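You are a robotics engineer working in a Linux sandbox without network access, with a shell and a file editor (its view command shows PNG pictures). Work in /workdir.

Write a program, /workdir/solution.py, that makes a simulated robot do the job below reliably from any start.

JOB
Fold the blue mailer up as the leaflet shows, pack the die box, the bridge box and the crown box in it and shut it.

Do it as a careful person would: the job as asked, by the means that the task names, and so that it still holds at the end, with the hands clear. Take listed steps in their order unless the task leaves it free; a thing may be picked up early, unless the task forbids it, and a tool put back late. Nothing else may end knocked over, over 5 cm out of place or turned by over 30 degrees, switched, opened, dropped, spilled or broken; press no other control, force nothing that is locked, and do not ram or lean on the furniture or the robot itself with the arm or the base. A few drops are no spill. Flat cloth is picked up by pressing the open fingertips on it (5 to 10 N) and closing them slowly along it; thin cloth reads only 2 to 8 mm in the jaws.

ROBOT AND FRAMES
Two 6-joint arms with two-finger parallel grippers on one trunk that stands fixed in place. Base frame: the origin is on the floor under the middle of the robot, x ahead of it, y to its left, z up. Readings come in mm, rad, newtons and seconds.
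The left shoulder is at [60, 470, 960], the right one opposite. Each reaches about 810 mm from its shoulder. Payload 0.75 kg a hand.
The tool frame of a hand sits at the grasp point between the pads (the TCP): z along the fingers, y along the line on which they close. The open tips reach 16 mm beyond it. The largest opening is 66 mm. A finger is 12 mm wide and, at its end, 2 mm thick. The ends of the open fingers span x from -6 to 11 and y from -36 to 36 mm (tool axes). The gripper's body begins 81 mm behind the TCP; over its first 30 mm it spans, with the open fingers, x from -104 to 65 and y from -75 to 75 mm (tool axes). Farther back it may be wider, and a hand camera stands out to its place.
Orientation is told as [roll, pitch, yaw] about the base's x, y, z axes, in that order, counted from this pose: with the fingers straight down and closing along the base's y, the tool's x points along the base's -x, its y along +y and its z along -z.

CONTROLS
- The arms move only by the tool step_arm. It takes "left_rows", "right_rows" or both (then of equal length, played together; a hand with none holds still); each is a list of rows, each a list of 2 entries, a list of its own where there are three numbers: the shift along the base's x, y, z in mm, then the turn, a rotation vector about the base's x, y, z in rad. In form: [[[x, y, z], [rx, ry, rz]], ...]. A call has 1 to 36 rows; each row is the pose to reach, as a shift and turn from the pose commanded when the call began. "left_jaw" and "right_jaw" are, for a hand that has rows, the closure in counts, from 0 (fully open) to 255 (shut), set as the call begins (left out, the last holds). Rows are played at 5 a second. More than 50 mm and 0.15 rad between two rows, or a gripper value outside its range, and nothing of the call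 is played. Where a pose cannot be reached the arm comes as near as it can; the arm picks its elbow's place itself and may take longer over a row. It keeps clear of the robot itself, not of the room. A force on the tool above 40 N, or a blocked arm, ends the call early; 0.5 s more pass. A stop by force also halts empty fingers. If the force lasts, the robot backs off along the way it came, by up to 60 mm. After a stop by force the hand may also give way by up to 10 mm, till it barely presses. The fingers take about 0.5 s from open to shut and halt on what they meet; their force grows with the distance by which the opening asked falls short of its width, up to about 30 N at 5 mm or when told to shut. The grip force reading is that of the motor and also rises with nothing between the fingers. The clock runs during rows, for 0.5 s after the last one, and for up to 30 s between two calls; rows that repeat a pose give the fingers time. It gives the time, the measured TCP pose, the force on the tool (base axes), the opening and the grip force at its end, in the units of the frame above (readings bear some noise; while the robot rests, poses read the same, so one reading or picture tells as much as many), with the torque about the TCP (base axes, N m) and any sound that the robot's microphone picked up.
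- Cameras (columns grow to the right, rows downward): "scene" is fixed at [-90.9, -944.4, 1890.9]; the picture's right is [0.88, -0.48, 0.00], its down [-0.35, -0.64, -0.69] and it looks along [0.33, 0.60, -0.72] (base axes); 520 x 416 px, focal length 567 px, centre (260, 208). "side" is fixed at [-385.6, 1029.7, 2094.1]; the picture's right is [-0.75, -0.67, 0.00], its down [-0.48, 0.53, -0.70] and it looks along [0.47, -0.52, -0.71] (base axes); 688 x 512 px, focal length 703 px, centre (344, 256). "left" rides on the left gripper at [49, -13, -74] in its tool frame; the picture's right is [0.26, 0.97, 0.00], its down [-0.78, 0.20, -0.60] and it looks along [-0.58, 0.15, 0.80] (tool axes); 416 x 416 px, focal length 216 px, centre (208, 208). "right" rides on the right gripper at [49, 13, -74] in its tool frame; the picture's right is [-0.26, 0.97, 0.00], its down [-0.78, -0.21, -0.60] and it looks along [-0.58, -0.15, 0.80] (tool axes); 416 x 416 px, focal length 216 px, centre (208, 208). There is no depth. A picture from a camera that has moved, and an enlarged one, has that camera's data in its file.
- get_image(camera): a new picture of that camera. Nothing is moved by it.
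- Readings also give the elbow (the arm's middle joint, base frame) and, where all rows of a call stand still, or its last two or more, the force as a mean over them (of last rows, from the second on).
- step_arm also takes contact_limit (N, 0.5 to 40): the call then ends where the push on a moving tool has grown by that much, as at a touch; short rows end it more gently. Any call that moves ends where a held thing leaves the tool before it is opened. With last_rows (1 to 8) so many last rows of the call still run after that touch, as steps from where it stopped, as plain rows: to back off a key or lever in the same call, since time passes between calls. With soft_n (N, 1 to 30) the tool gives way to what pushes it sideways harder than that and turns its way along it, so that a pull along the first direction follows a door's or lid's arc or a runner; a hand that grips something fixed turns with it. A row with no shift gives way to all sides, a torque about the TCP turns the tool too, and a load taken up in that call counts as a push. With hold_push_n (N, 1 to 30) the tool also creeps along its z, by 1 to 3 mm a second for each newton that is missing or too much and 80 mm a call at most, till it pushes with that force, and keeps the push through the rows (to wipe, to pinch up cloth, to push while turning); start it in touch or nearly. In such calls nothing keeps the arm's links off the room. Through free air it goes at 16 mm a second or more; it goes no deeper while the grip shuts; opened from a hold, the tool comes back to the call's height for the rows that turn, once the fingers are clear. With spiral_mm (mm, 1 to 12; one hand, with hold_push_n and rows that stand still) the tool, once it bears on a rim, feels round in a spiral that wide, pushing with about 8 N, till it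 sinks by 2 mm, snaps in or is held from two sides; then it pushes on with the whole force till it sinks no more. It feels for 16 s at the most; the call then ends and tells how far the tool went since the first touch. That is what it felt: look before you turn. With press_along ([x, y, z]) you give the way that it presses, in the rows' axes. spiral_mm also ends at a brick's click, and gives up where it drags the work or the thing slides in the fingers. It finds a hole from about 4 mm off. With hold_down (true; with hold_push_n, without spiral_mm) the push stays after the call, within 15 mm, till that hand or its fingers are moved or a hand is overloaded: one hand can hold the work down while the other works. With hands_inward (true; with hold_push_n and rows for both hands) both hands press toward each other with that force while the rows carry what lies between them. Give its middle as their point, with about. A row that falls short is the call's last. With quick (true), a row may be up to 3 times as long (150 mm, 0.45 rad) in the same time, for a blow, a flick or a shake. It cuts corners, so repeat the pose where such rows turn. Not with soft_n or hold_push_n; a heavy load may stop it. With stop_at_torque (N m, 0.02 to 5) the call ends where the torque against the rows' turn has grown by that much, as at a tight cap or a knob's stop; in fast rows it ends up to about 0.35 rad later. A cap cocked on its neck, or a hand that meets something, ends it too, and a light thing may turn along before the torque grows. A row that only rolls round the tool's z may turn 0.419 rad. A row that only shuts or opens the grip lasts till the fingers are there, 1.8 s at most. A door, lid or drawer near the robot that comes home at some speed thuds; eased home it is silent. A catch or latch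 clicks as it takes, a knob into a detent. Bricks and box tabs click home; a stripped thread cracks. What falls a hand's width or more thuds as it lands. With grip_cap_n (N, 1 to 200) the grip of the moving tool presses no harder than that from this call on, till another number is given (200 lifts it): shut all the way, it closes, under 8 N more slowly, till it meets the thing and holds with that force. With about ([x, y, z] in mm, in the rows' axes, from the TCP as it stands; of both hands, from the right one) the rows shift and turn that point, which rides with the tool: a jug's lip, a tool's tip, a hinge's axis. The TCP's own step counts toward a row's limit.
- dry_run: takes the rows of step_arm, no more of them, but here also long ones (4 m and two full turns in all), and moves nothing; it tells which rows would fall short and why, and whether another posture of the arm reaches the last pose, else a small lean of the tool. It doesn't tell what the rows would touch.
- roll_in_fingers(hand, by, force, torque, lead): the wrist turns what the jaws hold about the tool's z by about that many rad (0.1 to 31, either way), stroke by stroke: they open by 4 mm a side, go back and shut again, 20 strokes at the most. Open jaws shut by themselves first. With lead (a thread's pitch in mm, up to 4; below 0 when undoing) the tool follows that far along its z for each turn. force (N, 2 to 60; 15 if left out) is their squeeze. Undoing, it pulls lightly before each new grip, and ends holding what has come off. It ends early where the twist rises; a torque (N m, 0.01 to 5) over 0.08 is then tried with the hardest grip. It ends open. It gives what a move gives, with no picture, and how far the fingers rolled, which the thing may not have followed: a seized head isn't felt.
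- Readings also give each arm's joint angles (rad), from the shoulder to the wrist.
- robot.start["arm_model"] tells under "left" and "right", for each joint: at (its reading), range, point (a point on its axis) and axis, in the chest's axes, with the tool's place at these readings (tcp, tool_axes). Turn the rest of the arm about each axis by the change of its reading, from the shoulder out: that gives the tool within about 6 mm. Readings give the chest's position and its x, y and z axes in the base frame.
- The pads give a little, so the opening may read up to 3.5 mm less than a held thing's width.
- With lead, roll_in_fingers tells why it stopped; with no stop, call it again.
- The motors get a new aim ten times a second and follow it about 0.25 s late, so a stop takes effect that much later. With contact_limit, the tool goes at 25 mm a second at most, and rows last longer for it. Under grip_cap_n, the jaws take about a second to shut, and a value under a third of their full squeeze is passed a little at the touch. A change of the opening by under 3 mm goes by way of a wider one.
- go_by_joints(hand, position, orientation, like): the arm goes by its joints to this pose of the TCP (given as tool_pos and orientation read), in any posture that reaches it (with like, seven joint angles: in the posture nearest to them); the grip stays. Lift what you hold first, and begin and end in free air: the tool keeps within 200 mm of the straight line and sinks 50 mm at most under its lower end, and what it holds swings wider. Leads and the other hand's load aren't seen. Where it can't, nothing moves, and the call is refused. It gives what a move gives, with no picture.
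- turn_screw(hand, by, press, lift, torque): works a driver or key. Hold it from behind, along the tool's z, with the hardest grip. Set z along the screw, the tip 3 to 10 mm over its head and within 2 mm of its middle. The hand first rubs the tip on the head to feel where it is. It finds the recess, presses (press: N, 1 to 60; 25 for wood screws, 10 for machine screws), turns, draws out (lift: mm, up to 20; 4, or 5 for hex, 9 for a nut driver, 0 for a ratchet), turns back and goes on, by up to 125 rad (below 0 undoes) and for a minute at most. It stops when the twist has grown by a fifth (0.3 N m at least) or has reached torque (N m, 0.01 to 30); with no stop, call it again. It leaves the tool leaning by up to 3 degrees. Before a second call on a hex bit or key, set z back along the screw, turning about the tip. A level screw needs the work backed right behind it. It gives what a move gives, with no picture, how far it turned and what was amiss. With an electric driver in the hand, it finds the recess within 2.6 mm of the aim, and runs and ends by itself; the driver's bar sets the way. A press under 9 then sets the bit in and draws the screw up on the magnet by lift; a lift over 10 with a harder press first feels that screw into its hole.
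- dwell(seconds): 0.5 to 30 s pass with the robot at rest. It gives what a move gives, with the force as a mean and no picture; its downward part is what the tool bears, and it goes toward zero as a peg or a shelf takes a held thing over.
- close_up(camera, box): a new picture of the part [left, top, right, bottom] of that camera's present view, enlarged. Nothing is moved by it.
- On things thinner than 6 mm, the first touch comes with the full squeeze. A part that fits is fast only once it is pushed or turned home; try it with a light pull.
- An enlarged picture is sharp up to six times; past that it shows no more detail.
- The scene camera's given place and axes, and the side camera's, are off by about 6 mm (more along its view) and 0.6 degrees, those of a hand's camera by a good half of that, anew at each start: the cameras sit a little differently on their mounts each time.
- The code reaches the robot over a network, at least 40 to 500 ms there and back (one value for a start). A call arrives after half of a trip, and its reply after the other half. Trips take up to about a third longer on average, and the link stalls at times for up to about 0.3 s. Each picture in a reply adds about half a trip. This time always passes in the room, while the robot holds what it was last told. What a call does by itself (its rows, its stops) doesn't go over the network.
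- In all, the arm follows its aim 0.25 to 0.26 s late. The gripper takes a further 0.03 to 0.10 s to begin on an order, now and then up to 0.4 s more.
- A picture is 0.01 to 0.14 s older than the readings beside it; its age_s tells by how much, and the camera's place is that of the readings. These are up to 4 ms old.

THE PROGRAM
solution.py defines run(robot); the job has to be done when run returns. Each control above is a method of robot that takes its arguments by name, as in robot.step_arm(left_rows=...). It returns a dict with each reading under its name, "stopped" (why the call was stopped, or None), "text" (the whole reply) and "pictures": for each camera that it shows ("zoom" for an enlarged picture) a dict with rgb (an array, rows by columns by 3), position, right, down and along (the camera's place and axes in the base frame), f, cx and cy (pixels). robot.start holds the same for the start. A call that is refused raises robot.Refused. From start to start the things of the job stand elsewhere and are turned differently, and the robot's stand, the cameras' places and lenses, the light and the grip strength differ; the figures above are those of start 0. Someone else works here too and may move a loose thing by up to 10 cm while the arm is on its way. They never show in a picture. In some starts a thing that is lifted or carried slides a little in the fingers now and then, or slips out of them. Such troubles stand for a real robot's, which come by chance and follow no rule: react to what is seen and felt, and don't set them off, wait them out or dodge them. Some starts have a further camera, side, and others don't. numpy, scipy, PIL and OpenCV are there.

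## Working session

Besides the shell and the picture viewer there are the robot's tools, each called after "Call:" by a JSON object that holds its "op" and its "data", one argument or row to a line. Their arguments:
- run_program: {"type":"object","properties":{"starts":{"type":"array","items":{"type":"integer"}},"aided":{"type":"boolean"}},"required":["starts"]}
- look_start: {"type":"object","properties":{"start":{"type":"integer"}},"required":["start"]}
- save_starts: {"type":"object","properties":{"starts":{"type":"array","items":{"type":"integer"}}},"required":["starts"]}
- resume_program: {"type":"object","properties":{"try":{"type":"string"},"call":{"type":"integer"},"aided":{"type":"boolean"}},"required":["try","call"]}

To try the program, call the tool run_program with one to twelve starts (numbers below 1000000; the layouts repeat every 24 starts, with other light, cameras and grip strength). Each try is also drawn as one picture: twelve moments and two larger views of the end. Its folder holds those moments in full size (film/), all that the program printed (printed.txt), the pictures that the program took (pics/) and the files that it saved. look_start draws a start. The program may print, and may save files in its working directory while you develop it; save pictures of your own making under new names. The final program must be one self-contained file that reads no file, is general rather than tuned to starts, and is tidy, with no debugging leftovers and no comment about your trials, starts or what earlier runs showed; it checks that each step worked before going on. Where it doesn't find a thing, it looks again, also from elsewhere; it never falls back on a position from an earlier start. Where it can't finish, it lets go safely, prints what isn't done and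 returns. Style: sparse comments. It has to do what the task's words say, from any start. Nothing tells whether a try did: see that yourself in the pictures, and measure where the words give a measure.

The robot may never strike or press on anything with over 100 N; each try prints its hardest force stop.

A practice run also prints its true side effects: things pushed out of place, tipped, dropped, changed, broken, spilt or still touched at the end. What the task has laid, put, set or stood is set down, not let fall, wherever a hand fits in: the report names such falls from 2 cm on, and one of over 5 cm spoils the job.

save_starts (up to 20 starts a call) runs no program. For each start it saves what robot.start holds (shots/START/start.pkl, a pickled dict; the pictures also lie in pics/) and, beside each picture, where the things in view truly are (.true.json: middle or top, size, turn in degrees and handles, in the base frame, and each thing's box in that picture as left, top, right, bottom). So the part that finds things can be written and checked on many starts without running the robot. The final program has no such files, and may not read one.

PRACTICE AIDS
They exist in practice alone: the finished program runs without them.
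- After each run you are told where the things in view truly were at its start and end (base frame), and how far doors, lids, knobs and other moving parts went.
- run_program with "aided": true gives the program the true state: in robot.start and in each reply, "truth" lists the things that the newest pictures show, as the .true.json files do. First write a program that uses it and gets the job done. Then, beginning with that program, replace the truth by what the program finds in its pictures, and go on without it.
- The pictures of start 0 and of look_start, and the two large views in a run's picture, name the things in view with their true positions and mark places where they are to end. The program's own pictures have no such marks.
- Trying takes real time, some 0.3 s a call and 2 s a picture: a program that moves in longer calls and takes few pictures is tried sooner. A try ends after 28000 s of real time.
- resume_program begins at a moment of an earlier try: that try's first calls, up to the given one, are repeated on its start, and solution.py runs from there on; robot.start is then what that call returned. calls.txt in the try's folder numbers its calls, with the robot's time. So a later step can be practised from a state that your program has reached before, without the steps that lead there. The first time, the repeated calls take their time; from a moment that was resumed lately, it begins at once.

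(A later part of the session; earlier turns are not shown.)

```bash
cd /workdir; wc src/*.py | tail -30; cat src/job.py
```

```text
    11    126    757 src/e40.py
    19    193   1305 src/e41.py
    13     83    639 src/e42.py
    15     94    717 src/e43.py
    15    132    880 src/e44.py
     7     49    371 src/e45.py
    14    119    939 src/e46.py
    19    181   1127 src/e47.py
     7     51    397 src/e48.py
    10     60    455 src/e49.py
    28    315   2037 src/e5.py
    13     62    653 src/e50.py
     7     25    216 src/e51.py
    14     66    671 src/e52.py
    21    171   1247 src/e53.py
    21    153   1193 src/e6.py
    11     73    636 src/e7.py
    29    303   2222 src/e8.py
     9     87    652 src/e9.py
   120    625   5579 src/eyes.py
    48     88    820 src/head.py
   761   5376  40914 src/job.py
   701   5063  37846 src/job_ctx14.py
   154    841   6189 src/model.py
   156    998   7941 src/pack.py
   253   1426  12449 src/task.py
   267   1888  13832 src/vision.py
   156   1410  11779 src/x_dev.py
    75    305   4355 src/x_lib.py
  4286  30426 235850 total
# ---------------------------------------------------------------- reaching
def behind(p, R, push, width):
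    """The hand's pose that puts the end of the rear finger, as seen along push, at p."""
    return p + R[:, 1] * np.sign(R[:, 1] @ push) * width / 2, R


def sole(R):
    """How far a fingertip's lowest corner lies under its middle."""
    return (5 * abs(R[2, 0]) + 2.2 * abs(R[2, 1])) * UP


def leaning(arm, push, back=(0,), aside=(0,)):
    """Tool axes that close along push, with their rank: leaning back and to the left by these angles, best first."""
    level = np.cross(UP, push)
    axes = [(abs(a - back[0]) + 0.3 * abs(b - aside[0]), turn(-np.radians(a) * level) @ turn(-np.radians(b) * push)
             @ pointing(bearing(push), 90, roll)) for a in back for b in aside for roll in (90, -90)]
    return [(rank + arm.swing(R), R) for rank, R in axes]


def on_platform(p, R):
    points = hand_points(p, R, OPEN)
    return ((points[:, 0] < 205) & (points[:, 2] < 848)).any()


def flatwise(heading, roll):
    """Tool axes, in a flat panel's axes, with the fingers on both its faces."""
    return pointing(heading, 0, 90 + roll)


HOLDING = 14
ANY_SIDE = (0, 10, -10, 20, -20, 30, -30, 38, -38)


class Reacher(Watcher):
    def __init__(self, robot):
        super().__init__(robot)
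        self.blocks, self.holder, self.touched, self.done, self.fast = {}, None, [], set(), {}
        self.guesses, self.presses, self.headroom = [], 0, {1: 0, -1: 0}

    def other(self, arm):
        return self.right if arm is self.left else self.left

    def hindrance(self, arm, poses, width, touch=(), alone=False, margin=4, mailer=None):
        """What is in the way of these poses, if anything. The fingers may touch the panels named."""
        if arm.room(poses) < 0:
            return 'the joints'
        other = self.other(arm)
        others = hand_points(*other.aim, other.width)
        mailer = mailer or self.mailer
        card, raised = mailer.cloud(), mailer.cloud(touch)
        raised = raised[raised[:, 2] > TABLE + 5]
        things = np.vstack([card[:0]] + [block.top for name, block in self.blocks.items() if name not in touch])
        for p, R, *_ in poses:
            body = p + BODY @ R.T
            if body[:, 2].min() < TABLE + 8:
                return 'the table'
            if on_platform(p, R):
                return 'the platform'
            if not alone and min(body_gap(others, p, R), finger_gap(others, p, R, width)) < 22:
                return 'the other hand'
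            if body_gap(card, p, R) < margin + 2 or finger_gap(raised, p, R, width) < margin:
                return 'the card'
            if min(body_gap(things, p, R), finger_gap(things, p, R, width)) < margin:
                return 'another thing'

    def over(self, arm, p, R, height):
        p = np.r_[p[:2], max(p[2], TABLE + height)]
        while arm.joints(p, R)[2] < arm.LOW[2] + 0.05:
            p = p + 5 * unit((arm.shoulder - p) * [1, 1, 0])
        for _ in range(8):
            R = arm.pose(np.clip(arm.joints(p, R), arm.LOW + 0.03, arm.HIGH - 0.03))[1]
        return p, R

    def travel(self, arm, p, R, width, lowest=0):
        """Up, across by the lowest clear way, and down to the pose."""
        self.let_go(arm, 0)
        self.resync(arm)
        shares = np.linspace(0, 1, 14)
        for margin, height, straight in itertools.product((10, 2), (25, 50, 90, 130, 180, 250), (True, False)):
            a, b = (arm.joints(*self.over(arm, *end, max(height, lowest))) for end in (arm.aim, (p, R)))
            way = [arm.between(a, b, t) if straight else arm.pose(a + t * (b - a)) for t in shares]
            if not self.hindrance(arm, way, max(width, arm.width), margin=margin):
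                break
        else:
            raise NoWay(f'the {arm.name} hand has no clear way')
        start, *way = way[::13] if straight else way
        if abs(width - arm.width) < 3:
            return self.move({arm: [start, *way, (p, R)]})
        self.move({arm: [start]})
        self.move({arm: [*way, (p, R)]}, jaws={arm: width})

    def entry(self, arm, p, R, width):
        """The nearest place back along the fingers that the hand can come straight down to."""
        for start in p - np.outer((0, 15, 30, 45), R[:, 2]):
            if not self.hindrance(arm, [self.over(arm, start, R, height) for height in range(0, 200, 12)], width, alone=True, margin=7):
                return start
        return p

    def resync(self, arm):
        """A stop leaves the commanded pose unknown, which shows as a lasting lag; in free air a jump mends that."""
        lag = np.abs(arm.q - arm.goal)[2:] / [0.022, 0.016, 0.014, 0.02]
        if lag.max() > 1 and arm.aim[0][2] > TABLE + 70 and not self.hindrance(arm, [arm.aim], arm.width, margin=15):
            print('   resync', arm.name, lag)
            with contextlib.suppress(Trouble):
                self.jump(arm, *arm.aim)

    def let_go(self, arm, rise=30):
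        p, R = arm.aim
        if arm.force.any() or rise:
            self.move({arm: [(p, R), (p + rise * unit(0.2 * UP - R[:, 2]), R)]})

    def stand_back(self, arm):
        p = np.r_[360, self.mailer.p[1] + 270 * arm.side, TABLE + 150]
        if np.linalg.norm(arm.aim[0] - p) > 20:
            self.travel(arm, p, pointing(-60 * arm.side, 75), arm.width)

    def ease_off(self, arm):
        """Lifts a hand that only pressed the card down, and takes it out of the other one's way."""
        if arm is not self.holder and arm.force.any():
            with contextlib.suppress(NoWay):
                self.stand_back(arm)

    def overlook(self, arm, turned=0):
        """Takes the open hand to where its camera has the whole mailer before it."""
        for distance, dip, heading in itertools.product((220, 270, 330), (85, 70), (75, 95, 55)):
            pose = self.viewpoint(arm, pointing(-(heading + turned) * arm.side, dip), self.mailer.at(0, 10 * arm.side, 30), distance)
            if not self.hindrance(arm, [pose], OPEN, margin=25):
                with contextlib.suppress(NoWay):
                    return self.travel(arm, *pose, OPEN)

    def get_clear(self, *arms):
        """After a mishap: the hands let go and draw back the way their fingers point."""
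        if self.holder in arms:
            self.holder = None
        for arm in arms:
            if arm.force.any() or finger_gap(self.mailer.cloud(), arm.p, arm.R, arm.width) < 25:
                p, R = arm.p, arm.R
                self.move({arm: [(p + 2 * UP, R)]}, jaws={arm: min(OPEN, arm.width + 18)}, rest=2, grip_cap_n=200)
                self.move({arm: [self.over(arm, p - 55 * R[:, 2], R, p[2] - TABLE + 30)]}, speed=70)

    def look(self, arm, moved=None, shift=6, spread=0.22):
        """Finds anew how the mailer lies; moved: the angles that some creases are now thought to have."""
        guesses = [self.mailer.folded({**(moved or {}), **guess, **self.fast}) for guess in self.guesses or [{}]]
        self.mailer, self.guesses = guesses[0], []
        sigma = unsure(shift, shift / 2, creases=2)
        sigma[[5 + INDEX[name] for name in moved or ()]] = spread
        sigma[[5 + INDEX[name] for name in self.fast]] = [0.04 if name in ('front', 'back') else 0.01 for name in self.fast]

        def judge(m, views, lost):
            m, views = m.copy(), [copy.copy(view) for view in views]
            if lost:
                m = locate(m, views, m.yaw + np.radians(np.arange(-60, 61, 5)))[0]
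            estimate(m, views, sigma)
            return agreement(m, views), m, views

        for turned in (0, 30, -30):
            if arm:
                self.ease_off(self.other(arm))
                self.overlook(arm, turned)
            views = [self.fixed_view(name, self.mailer.at(40, 0, 50), 260) for name in self.trusted]
            views += [self.hand_view(hand) for hand in self.arms if hand is arm or not arm]
            for lost in (False, True):
                results = [judge(guess, views, lost) for guess in guesses]
                _, m, seen = max(results, key=lambda result: result[0])
                if len(results) > 1: print('   guesses', [round(r[0]) for r in results])
                self.saw(m, seen)
                if share_found(seen) > 0.4:
                    self.mailer = m
                    return m
        raise Trouble('the mailer was lost from sight')

    def press(self, arm, p, R, force=21):
        self.travel(arm, p + 8 * UP, R, HOLDING)
        self.move({arm: [(p, R), (p, R, -force * UP)]}, speed=40)

    def stances(self, arm, spots):
        """Poses, best first, in which both fingertips press on one of these spots of the flat card."""
        options = []
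        for k, spot in enumerate(spots):
            p = self.mailer.at(*spot, CARD / 2)
            if arm.force.any() and np.linalg.norm(p - arm.p) < 15:
                options.append((-9, arm.aim))
            for aside, dip, roll in itertools.product((-40, -20, 0, 20, 40), range(35, 91, 5), (0, -70, 70)):
                R = pointing(bearing(p - arm.shoulder) + aside, dip, roll)
                if arm.room([(p, R)]) > 0 and not on_platform(p - 30 * UP, R):
                    rank = 6 * k + abs(aside) / 5 + abs(dip - 65) / 3 + abs(roll) / 7
                    options.append((rank, (p + sole(R) + abs(R[2, 1]) * HOLDING / 2 * UP, R)))
        return [pose for _, pose in sorted(options, key=lambda option: option[0])
                if not self.hindrance(arm, [pose], HOLDING, alone=True)]

    def arrange(self, arm, options, plan, width, moved, spots=()):
        """Takes the best option whose plan (hand poses, the mailer's states) is clear and leaves the other hand room.

        Unless that hand holds the mailer, it is put to press on one of the spots, or stands back if there are none."""
        other, clear, self.touched = self.other(arm), {}, moved
        stays = self.holder is other
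        stances = functools.cache(lambda: [other.aim] if stays else self.stances(other, spots) if spots else [None])
        options = [option for _, option in sorted(options, key=lambda option: option[0])]

        def work(option):
            poses, states = plan(option)
            why = arm.room(poses) < 0 and 'the joints'
            for pose, m in zip(poses, states):
                why = why or self.hindrance(arm, [pose], width, moved, alone=True, mailer=m)
            self.why(why, poses)
            card = np.vstack([m.cloud() for m in states])[::2]
            return not why and (card[card[:, 2] > TABLE + 6], np.vstack([hand_points(*pose[:2], width) for pose in poses]))

        def gap(pose, card, hand):
            return min(min(body_gap(points, *pose), finger_gap(points, *pose, HOLDING)) + bonus
                       for points, bonus in ((card, 99 if stays else 18), (hand, 0)))

        for need in (35, 22):
            for k, option in enumerate(options):
                if k not in clear:
                    clear[k] = work(option)
                for stance in stances() if clear[k] else ():
                    if stance is None:
                        if gap(other.aim, *clear[k]) < 60:
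                            self.stand_back(other)
                        self.let_go(other, 30 * other.force.any())
                        return option
                    if gap(stance, *clear[k]) > need:
                        self.chosen(arm, plan(option)[0], stance, gap(stance, *clear[k]))
                        if spots and not (other.force.any() and np.allclose(stance[0], other.aim[0])):
                            if body_gap(hand_points(*arm.aim, arm.width), stance[0] + 40 * UP, stance[1]) < 70:
                                self.stand_back(arm)
                            self.press(other, *stance)
                        return option
        raise NoWay(f'the hands cannot get at the {moved[0]}')


# ---------------------------------------------------------------- folding
HANDLE = 'back_ear', 1
BASE_HOLDS = (15, -35), (15, -50), (0, -45), (15, -62), (0, -62)


def side_parts(s):
    return [(kind, s) for kind in ('outer', 'top', 'inner', 'front_ear', 'back_ear')]


class Folder(Reacher):
    def unpinch(self, arm, width=30, away=30):
        if arm is self.holder:
            self.holder = None
        self.grip(arm, width)
        p, R = arm.aim
        self.move({arm: [self.over(arm, p - away * R[:, 2], R, p[2] - TABLE + 0.8 * away)]}, speed=100)

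    def bring(self, arm, *place):
        """Slides the mailer to this place with the hand that holds it."""
        (p, R), m, force = arm.aim, self.mailer, arm.force
        states = self.slide(m, *place)
        poses = [(state.p + state.R @ m.R.T @ (p - m.p) + UP, state.R @ m.R.T @ R) for state in states]
        if self.hindrance(arm, poses[-1:], 6, NAMES, mailer=states[-1]):
            raise NoWay('the holding hand does not get there')
        self.move({arm: poses + [(poses[-1][0] - UP, poses[-1][1], force)]}, speed=50)
        self.mailer = states[-1]
        return {}

    def release(self, arm, *place):
        self.stand_back(self.other(arm))
        with contextlib.suppress(NoWay):
            self.bring(arm, *place)
        self.unpinch(arm)
        return {wall: min(84, self.mailer[wall]) for wall in ('front', 'back')}

    def take(self, arm, name, spots, headings, states, holds=(), touch=(), width=36, rolls=(0, 180)):
        """Pinches a panel at one of these spots; gives the poses that carry it through these states of the mailer.

        headings: ways that the fingers may point in the flat panel, best first."""
        def plan(option):
            spot, grasp = option
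            poses = [(m.on(name, *spot), m.frames()[0][INDEX[name]] @ grasp) for m in states]
            line = spot - np.arange(80)[:, None] * grasp[:2, 2]
            depth = np.any([_inside(INDEX[n], line, 0.1) for n in (name, *touch)], 0).sum()
            edge, R = self.mailer.on(name, *line[depth - 1]), poses[0][1]
            return [(edge + k * R[:, 2], R) for k in (-9, 0.6 * depth)] + poses, [self.mailer] * 2 + states
< truncated lines 310-526 >
...               continue
        else:
            raise NoWay('the back ear is out of reach')
        p, R = arm.aim
        self.move({arm: [(p - UP, R, -4 * UP)]})
        self.holder = arm
        self.glimpse('raised', arm, 'back', 'front', HANDLE)
        self.look(other, {'back': most, HANDLE: ear}, spread=0.1)
        self.take_back(other)
        self.glimpse('taken', other, 'back', 'front', HANDLE)
        self.unpinch(arm)
        return {**self.lean_back(other, 68), HANDLE: 84}

    def take_back(self, arm):
        states = [self.mailer.folded({'back': a}) for a in (self.mailer['back'], 68, 87)]
        p, R, m = self.take(arm, 'back', [(u, -74) for u in (92, 98, 104)], (112, 118, 124, 106), states, (),
                            [('back_ear', -1), ('wing', -1)])[0]
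        axes, origin = (part[INDEX['back']] for part in m.frames())
        self.holder, self.grasp = arm, ((p - origin) @ axes, axes.T @ R)

    def lean_back(self, arm, degrees):
        """Sets the angle of the pinched back wall, and presses the mailer down by it."""
        poses = []
        for m in self.between({}, {'back': degrees}, 2)[1:]:
            axes, origin = (part[INDEX['back']] for part in m.frames())
            poses.append((origin + axes @ self.grasp[0] - UP, axes @ self.grasp[1], -6 * axes[:, 0]))
        self.move({arm: poses}, speed=50)
        return {'back': degrees}

    def overturn(self, arm, s):
        """While the other hand tips the mailer, one finger gets under a side; it pushes that up and over the ears."""
        m, other, inward = self.mailer, self.other(arm), -s * self.mailer.R[:, 1]
        inner, top, outer = ('inner', s), ('top', s), ('outer', s)
        tip, foot = turn(np.radians(7) * s * m.R[:, 0]), m.at(0, -s * HALF_V, 0)
        tipped = m.copy()
        tipped.p, tipped.R = foot + tip @ (m.p - foot), tip @ m.R
        way = [(a, 0, 0) for a in (24, 40, 57, 74, 90)] + [(90, b, 0) for b in (22, 45, 68, 88)] + [(90, 88, c) for c in (20, 40, 58)]
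        states = [tipped] * 2 + [m.folded({outer: a, top: b, inner: c}) for a, b, c in way]

        def plan(R):
            along, poses = unit(R[:, 2] - m.R[:, 0] * (R[:, 2] @ m.R[:, 0])), []
            for k, state in enumerate(states):
                edge, crease = (state.on(inner, -8, v * s, -CARD / 2) for v in (223.2, 160.25))
                p = edge + (30 if k < 4 else 22) * min(along, unit(crease - edge), key=lambda way: way @ inward)
                poses.append(behind(p + sole(R) - 12 * (k == 0) * inward, R, inward, OPEN if k < 4 else 20))
            return poses, states

        options = leaning(arm, inward, (28, 24, 20, 16), [s * -k for k in (12, 18, 6, 25, 0)])
        poses = plan(self.arrange(arm, options, plan, 20, side_parts(s)))[0]
        (p, R), down = other.aim, other.force
        self.travel(arm, poses[0][0] - 45 * poses[0][1][:, 2], poses[0][1], OPEN)
        self.move({other: [(p, R), (foot + tip @ (p - foot) + 2 * UP, tip @ R)]}, speed=40)
        self.glimpse('tipped', arm, outer, top, inner)
        self.move({arm: poses[:2]}, speed=60)
        self.move({arm: poses[2:4], other: [(p, R), (p, R, -12 * UP)]}, speed=50)
        self.glimpse('under', arm, outer, top, inner)
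        for part in poses[4:7], poses[7:9], poses[9:11], poses[11:12], poses[12:13], poses[13:]:
            self.move({arm: part}, speed=50, jaws={arm: 20})
            self.glimpse('over', arm, outer, top, inner)
        self.move({arm: poses[-2:3:-1] + [(poses[4][0] - 40 * inward + 20 * UP, poses[4][1])], other: [(p, R, down)]}, speed=80)
        return {outer: 45, top: 45, inner: 27}

    def shove(self, arm, s, way, reach, width, ending):
        """Plans to push a side inward with the leading fingertip, this far from the inner wall's crease.

        way: angles of the side's three creases; ending: further places of that fingertip, from the wall's foot,
        each with the hand's lean and opening."""
        m, inward = self.mailer, -s * self.mailer.R[:, 1]
        inner, top, outer = ('inner', s), ('top', s), ('outer', s)
        states = [m.folded({outer: a, top: b, inner: c}) for a, b, c in way[:1] + way]

        def lead(p, R, width=width):
            return behind(p + sole(R), R, -inward, width) if width else (p + sole(R) - 5 * inward, R)

        def tilted(R, degrees):
            return turn(np.radians(degrees) * np.cross(inward, UP)) @ R

        def plan(R):
            poses = []
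            for k, state in enumerate(states):
                lean = tilted(R, np.interp(k, (2, 5), (10, 0)))
                tip, edge = (state.on(inner, -6, v * s, -CARD / 2) for v in (160.25 + reach, 223))
                face = lean[:, 2] - 0.43 * inward
                if edge[2] > tip[2]:
                    tip = min(tip, edge + (tip[2] - edge[2]) / face[2] * face, key=lambda p: p @ inward)
                poses.append(lead(tip - (1 + 12 * (k == 0)) * inward, lean))
            poses += [lead(m.at(-6, s * (HALF_V - v), w), tilted(R, lean), opening) for v, w, lean, opening in ending]
            return poses, states + [m.folded({outer: 88, top: 45, inner: 55})] * len(ending)

        if width:
            options = leaning(arm, inward, (2, 5), [s * -k for k in (12, 18, 6, 25, 0, 32)])
        else:
            options = leaning(arm, m.R[:, 0], (10, 16, 4, 22, 28), [s * k for k in (3, 8, -2)])
        poses = plan(self.arrange(arm, options, plan, width, side_parts(s)))[0]
        self.travel(arm, *poses[0], width)
        self.settle(arm, within=2)
        return poses[1:]

    def crimp(self, arm, s):
        """Folds the narrow top of a side, by pressing beside its ridge while the outer wall stands at its stop."""
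        m, inward = self.mailer, -s * self.mailer.R[:, 1]
        inner, top, outer = ('inner', s), ('top', s), ('outer', s)
        way = [(m[outer] + t * (90 - m[outer]), m[top], m[inner] + 2 * t) for t in (0, 0.25, 0.5, 0.75, 1)]
        way += [(90, max(6, m[top]), 64), (90, max(10, m[top]), 76)]
        poses = self.shove(arm, s, way, 8, 0, [(v, w, 0, 0) for v, w in ((10, 72.5), (12, 71), (13.5, 68.5), (14, 66), (14, 65))])
        self.move({arm: poses[:5]}, speed=60)
        self.glimpse('up', arm, outer, top, inner)
        for pose, (push, press) in zip(poses[5:], ((1, 5), (3, 11), (6, 16), (6, 19), (3, 20), (1, 20), (0, 24))):
            self.move({arm: [(*pose, push * inward - press * UP)]}, speed=25)
            self.glimpse('crimp', arm, outer, top, inner)
        p, R = poses[-1]
        self.move({arm: [(p + 4 * UP, R), (p + 15 * UP - 15 * inward, R), (p + 30 * UP - 70 * inward, R)]}, speed=60)
        return {outer: 47, top: 48, inner: 36}

    def roll(self, arm, s):
        """Pushes a side over the ears, till the hand straddles the wall."""
        m = self.mailer
        inner, top, outer = ('inner', s), ('top', s), ('outer', s)
        way = [(m[outer] + t * (82 - m[outer]), m[top] + 6 * t, m[inner] + 6 * t) for t in (0, 0.33, 0.66, 1)]
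        ending = [(35, 75, 18, OPEN), (45, 71, 18, 50), (48, 52, 11, 50), (47, 34, 6, 50), (27, 24, 0, 30),
                  (18.5, 11.5 + self.headroom[s], 0, 30)]
        poses = self.shove(arm, s, way, 36, OPEN, ending)
        for part, width in ((poses[:5], OPEN), (poses[5:6], 50), (poses[6:8], 50), (poses[8:], 30)):
            self.move({arm: part}, speed=50, jaws={arm: width})
            self.glimpse('roll', arm, outer, top, inner)
        self.settle(arm)

    def lock(self, arm, s):
        """Squeezes the straddled wall shut and slides down it, which draws the tabs into their slots."""
        self.roll(arm, s)
        names = [(k, s) for k in ('outer', 'top', 'inner')] + ['front', 'back']
        p, R = arm.aim
        self.presses = 0
        with contextlib.suppress(Stopped):
            self.grip(arm, 17)
        with contextlib.suppress(Stopped):
            self.grip(arm, 0, grip_cap_n=200)
        self.glimpse('full', arm, *names)
        with contextlib.suppress(Stopped):
            self.grip(arm, 0, grip_cap_n=5)
            self.move({arm: [(p - 2 * UP, R, -13 * UP), (p - 6 * UP, R, -13 * UP)]}, speed=20, rest=1)
        self.glimpse('slid', arm, *names)
        if arm.width < 11:
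            self.headroom[s] = np.clip(self.mailer.local(arm.p)[2] - 2, 0, 4)
        self.move({arm: [(arm.p, R)]})
        self.grip(arm, 36, grip_cap_n=200)
        self.move({arm: [(p, R), (p - 80 * R[:, 2], R)]}, speed=80)
        self.glimpse('left', arm, *names)
        return self.stands_or_springs(s)

    def stands_or_springs(self, s):
        """Till both its tabs have clicked, a side may spring open again."""
        states = [(90, 83, 97)] + [(51, 48, 65)] * (self.clicks < 2)
        self.guesses = [dict(zip(side_parts(s), angles)) for angles in states]
        return self.guesses[0]

    def seat(self, arm, s):
        """Presses on a side's ridge till its tabs click."""
        m = self.mailer

        def plan(R):
            p = m.at((-6, -28, 20)[self.presses % 3], 85 * s, WALL + 3) + sole(R)
            return [(p + 10 * UP, R), (p - 2 * UP, R)], [m, m]

        options = leaning(arm, m.R[:, 0], (10, 16, 4, 22, 28), [s * k for k in (0, 8, -8, 16, -16)])
        above, on = plan(self.arrange(arm, options, plan, 0, side_parts(s)))[0]
        self.travel(arm, *above, 0)
        self.settle(arm)
        self.move({arm: [(*on, -4 * UP), (*on, -22 * UP)]}, speed=20, rest=1)
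        self.glimpse('seat', arm, ('top', s), 'front', 'back')
        self.let_go(arm)
        self.presses += 1
        return self.stands_or_springs(s)

    def arc(self, name, u, v, degrees, w=0.0):
        """Where a point of the flat blank would be with that panel's crease at this angle."""
        return self.mailer.folded({name: degrees}).on(name, u, v, w)

    def outward(self, name):
        return self.mailer.R @ np.cross(UP, AXIS[INDEX[name]])

    def family(self, name):
        return [n for n, moves in zip(NAMES, MOVES[:, INDEX[name]]) if moves]

    def flip(self, arm, name, spots):
        """Raises a panel: one fingertip presses at its crease, the other closes on its edge, and the hand rocks over."""
        out, start = self.outward(name), self.mailer[name]
        depth = (self.mailer.at(*spots[0], 0) - self.mailer.at(*PIVOT[INDEX[name]])) @ out
        span, away = min(OPEN, depth + 8), max(0, 3.5 - start / 4)

        def at(option, angle, width=span):
            R = turn(np.radians(angle) * np.cross(out, UP)) @ option[0]
            return behind(self.mailer.at(*option[1], CARD / 2) + (away - span) * out + sole(R), R, out, width)

        def plan(option):
            return ([at(option, t * option[2]) for t in (0, 0.5, 1)],
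                    [self.mailer.folded({name: start + t * option[2]}) for t in (0, 0.5, 1)])

        def rock(*steps):
            return [(*at(option, angle, arm.width), -press * UP - push * out) for angle, press, push in steps]

        options = [(rank + 2 * k + 54 - most, (R, spot, most)) for rank, R in leaning(arm, -out, (2.4,), ANY_SIDE)
                   for k, spot in enumerate(spots) for most in (54, 46, 39, 33, 28)]
        option = self.arrange(arm, options, plan, span, self.family(name))
        p, R = at(option, 0)
        self.travel(arm, p + 7 * UP, R, span)
        for _ in range(3):
            self.settle(arm, within=0.8)
            self.move({arm: rock((0, 2, 0), (0, 23, 0))}, speed=30)
            tilt = 0
            for _ in range(4):
                # The inner fingertip has to bear the load, with the outer one just touching the table.
                excess = -span * arm.R[2, 1] * np.sign(arm.R[:, 1] @ out) - 2.5
                print('     excess', round(excess, 1), round(tilt, 1))
                if excess < 0.3 and (excess > -0.3 or start >= 11):
                    break
                tilt += 1.2 * np.degrees(excess / span)
                self.move({arm: rock((tilt, 23, 0))})
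            self.grip(arm, depth * cos(start) - 17, grip_cap_n=14)
            self.glimpse('shut', arm, name)
            lack = depth * cos(start) - arm.width
            if lack < 8:
                break
            # Either the outer fingertip stood on the card, or the inner one too far out.
            edge = (arm.p - self.mailer.at(*option[1], 0)) @ out + arm.width / 2 + depth * (1 - cos(start))
            self.mailer.p += (4 if lack > 15 else edge) * out
            self.move({arm: [(arm.p + 7 * UP, R)]}, speed=50)
            self.move({arm: [(at(option, 0)[0] + 7 * UP, R)]}, jaws={arm: span}, rest=2, grip_cap_n=200)
        else:
            raise Trouble(f'the fingers missed the edge of the {name}')
        # Jaws that are asked for little more cannot drag the inner fingertip far onto the panel.
        self.move({arm: rock((tilt, 23, 4), (8, 23, 4), (22, 20, 3))}, speed=45, jaws={arm: arm.width - 3.6})
        self.glimpse('half', arm, name)
        self.move({arm: rock((28, 17, 1), (option[2], 10, 0))}, speed=45, jaws={arm: arm.width - 7})
        self.glimpse('flip', arm, name)
        with contextlib.suppress(Stopped):
            self.grip(arm, OPEN, grip_cap_n=200)
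        p, R = arm.aim
        self.move({arm: [(p, R), (p + 12 * out + 8 * UP, R), (p + 20 * out + 55 * UP, R)]}, speed=80, jaws={arm: OPEN})
        self.guesses = [{name: 0.55 * (option[2] - 16) + 0.75 * start}, {name: start}]
        return self.guesses[0]

    def sweep(self, arm, name, u, v, spots, most, width=30):
        """Pushes a raised panel over by its edge with one finger behind it, and lets it come back."""
        out = self.outward(name)
        hinge = self.mailer.on(name, *np.where(AXIS[INDEX[name]][:2], (u, v), PIVOT[INDEX[name]][:2]))
        start = np.clip(22, self.mailer[name] - 10, self.mailer[name])
        gap = self.arc(name, u, v, start)[2] - TABLE - 3

        def at(R, angle, away=0.0, up=0.0):
            along = unit(R[:, 2] - np.cross(UP, out) * (R[:, 2] @ np.cross(UP, out)))
            inward = unit(hinge - self.arc(name, u, v, angle))
            depth = min(22, gap / abs(along[2]) + max(0, angle - 45) / 2)
            p = self.arc(name, u, v, angle, -CARD / 2) + depth * (along if along @ out > inward @ out else inward)
            return behind(p + sole(R) + away * out + up * UP, R, -out, width)

        def plan(R):
            angles = np.linspace(start, most, 5)
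            return [at(R, a, 9 * (a == start)) for a in angles], [self.mailer.folded({name: a}) for a in angles]

        leans = (25, 30, 20, 15, 10) if start < 22 else (15, 20, 10, 25, 5)
        R = self.arrange(arm, leaning(arm, -out, leans, ANY_SIDE), plan, width, self.family(name), spots)
        self.travel(arm, *at(R, start, 9), width)
        way = [at(R, start, 2)] + [at(R, a) for a in np.r_[np.arange(start + 8, most, 12), most, most]]
        way += [at(R, a) for a in np.linspace(most, 0.45 * most, 6)] + [at(R, 0.42 * most, 5, 35)]
        self.move({arm: way}, speed=70)
        return {name: 0.53 * most - 8}
```

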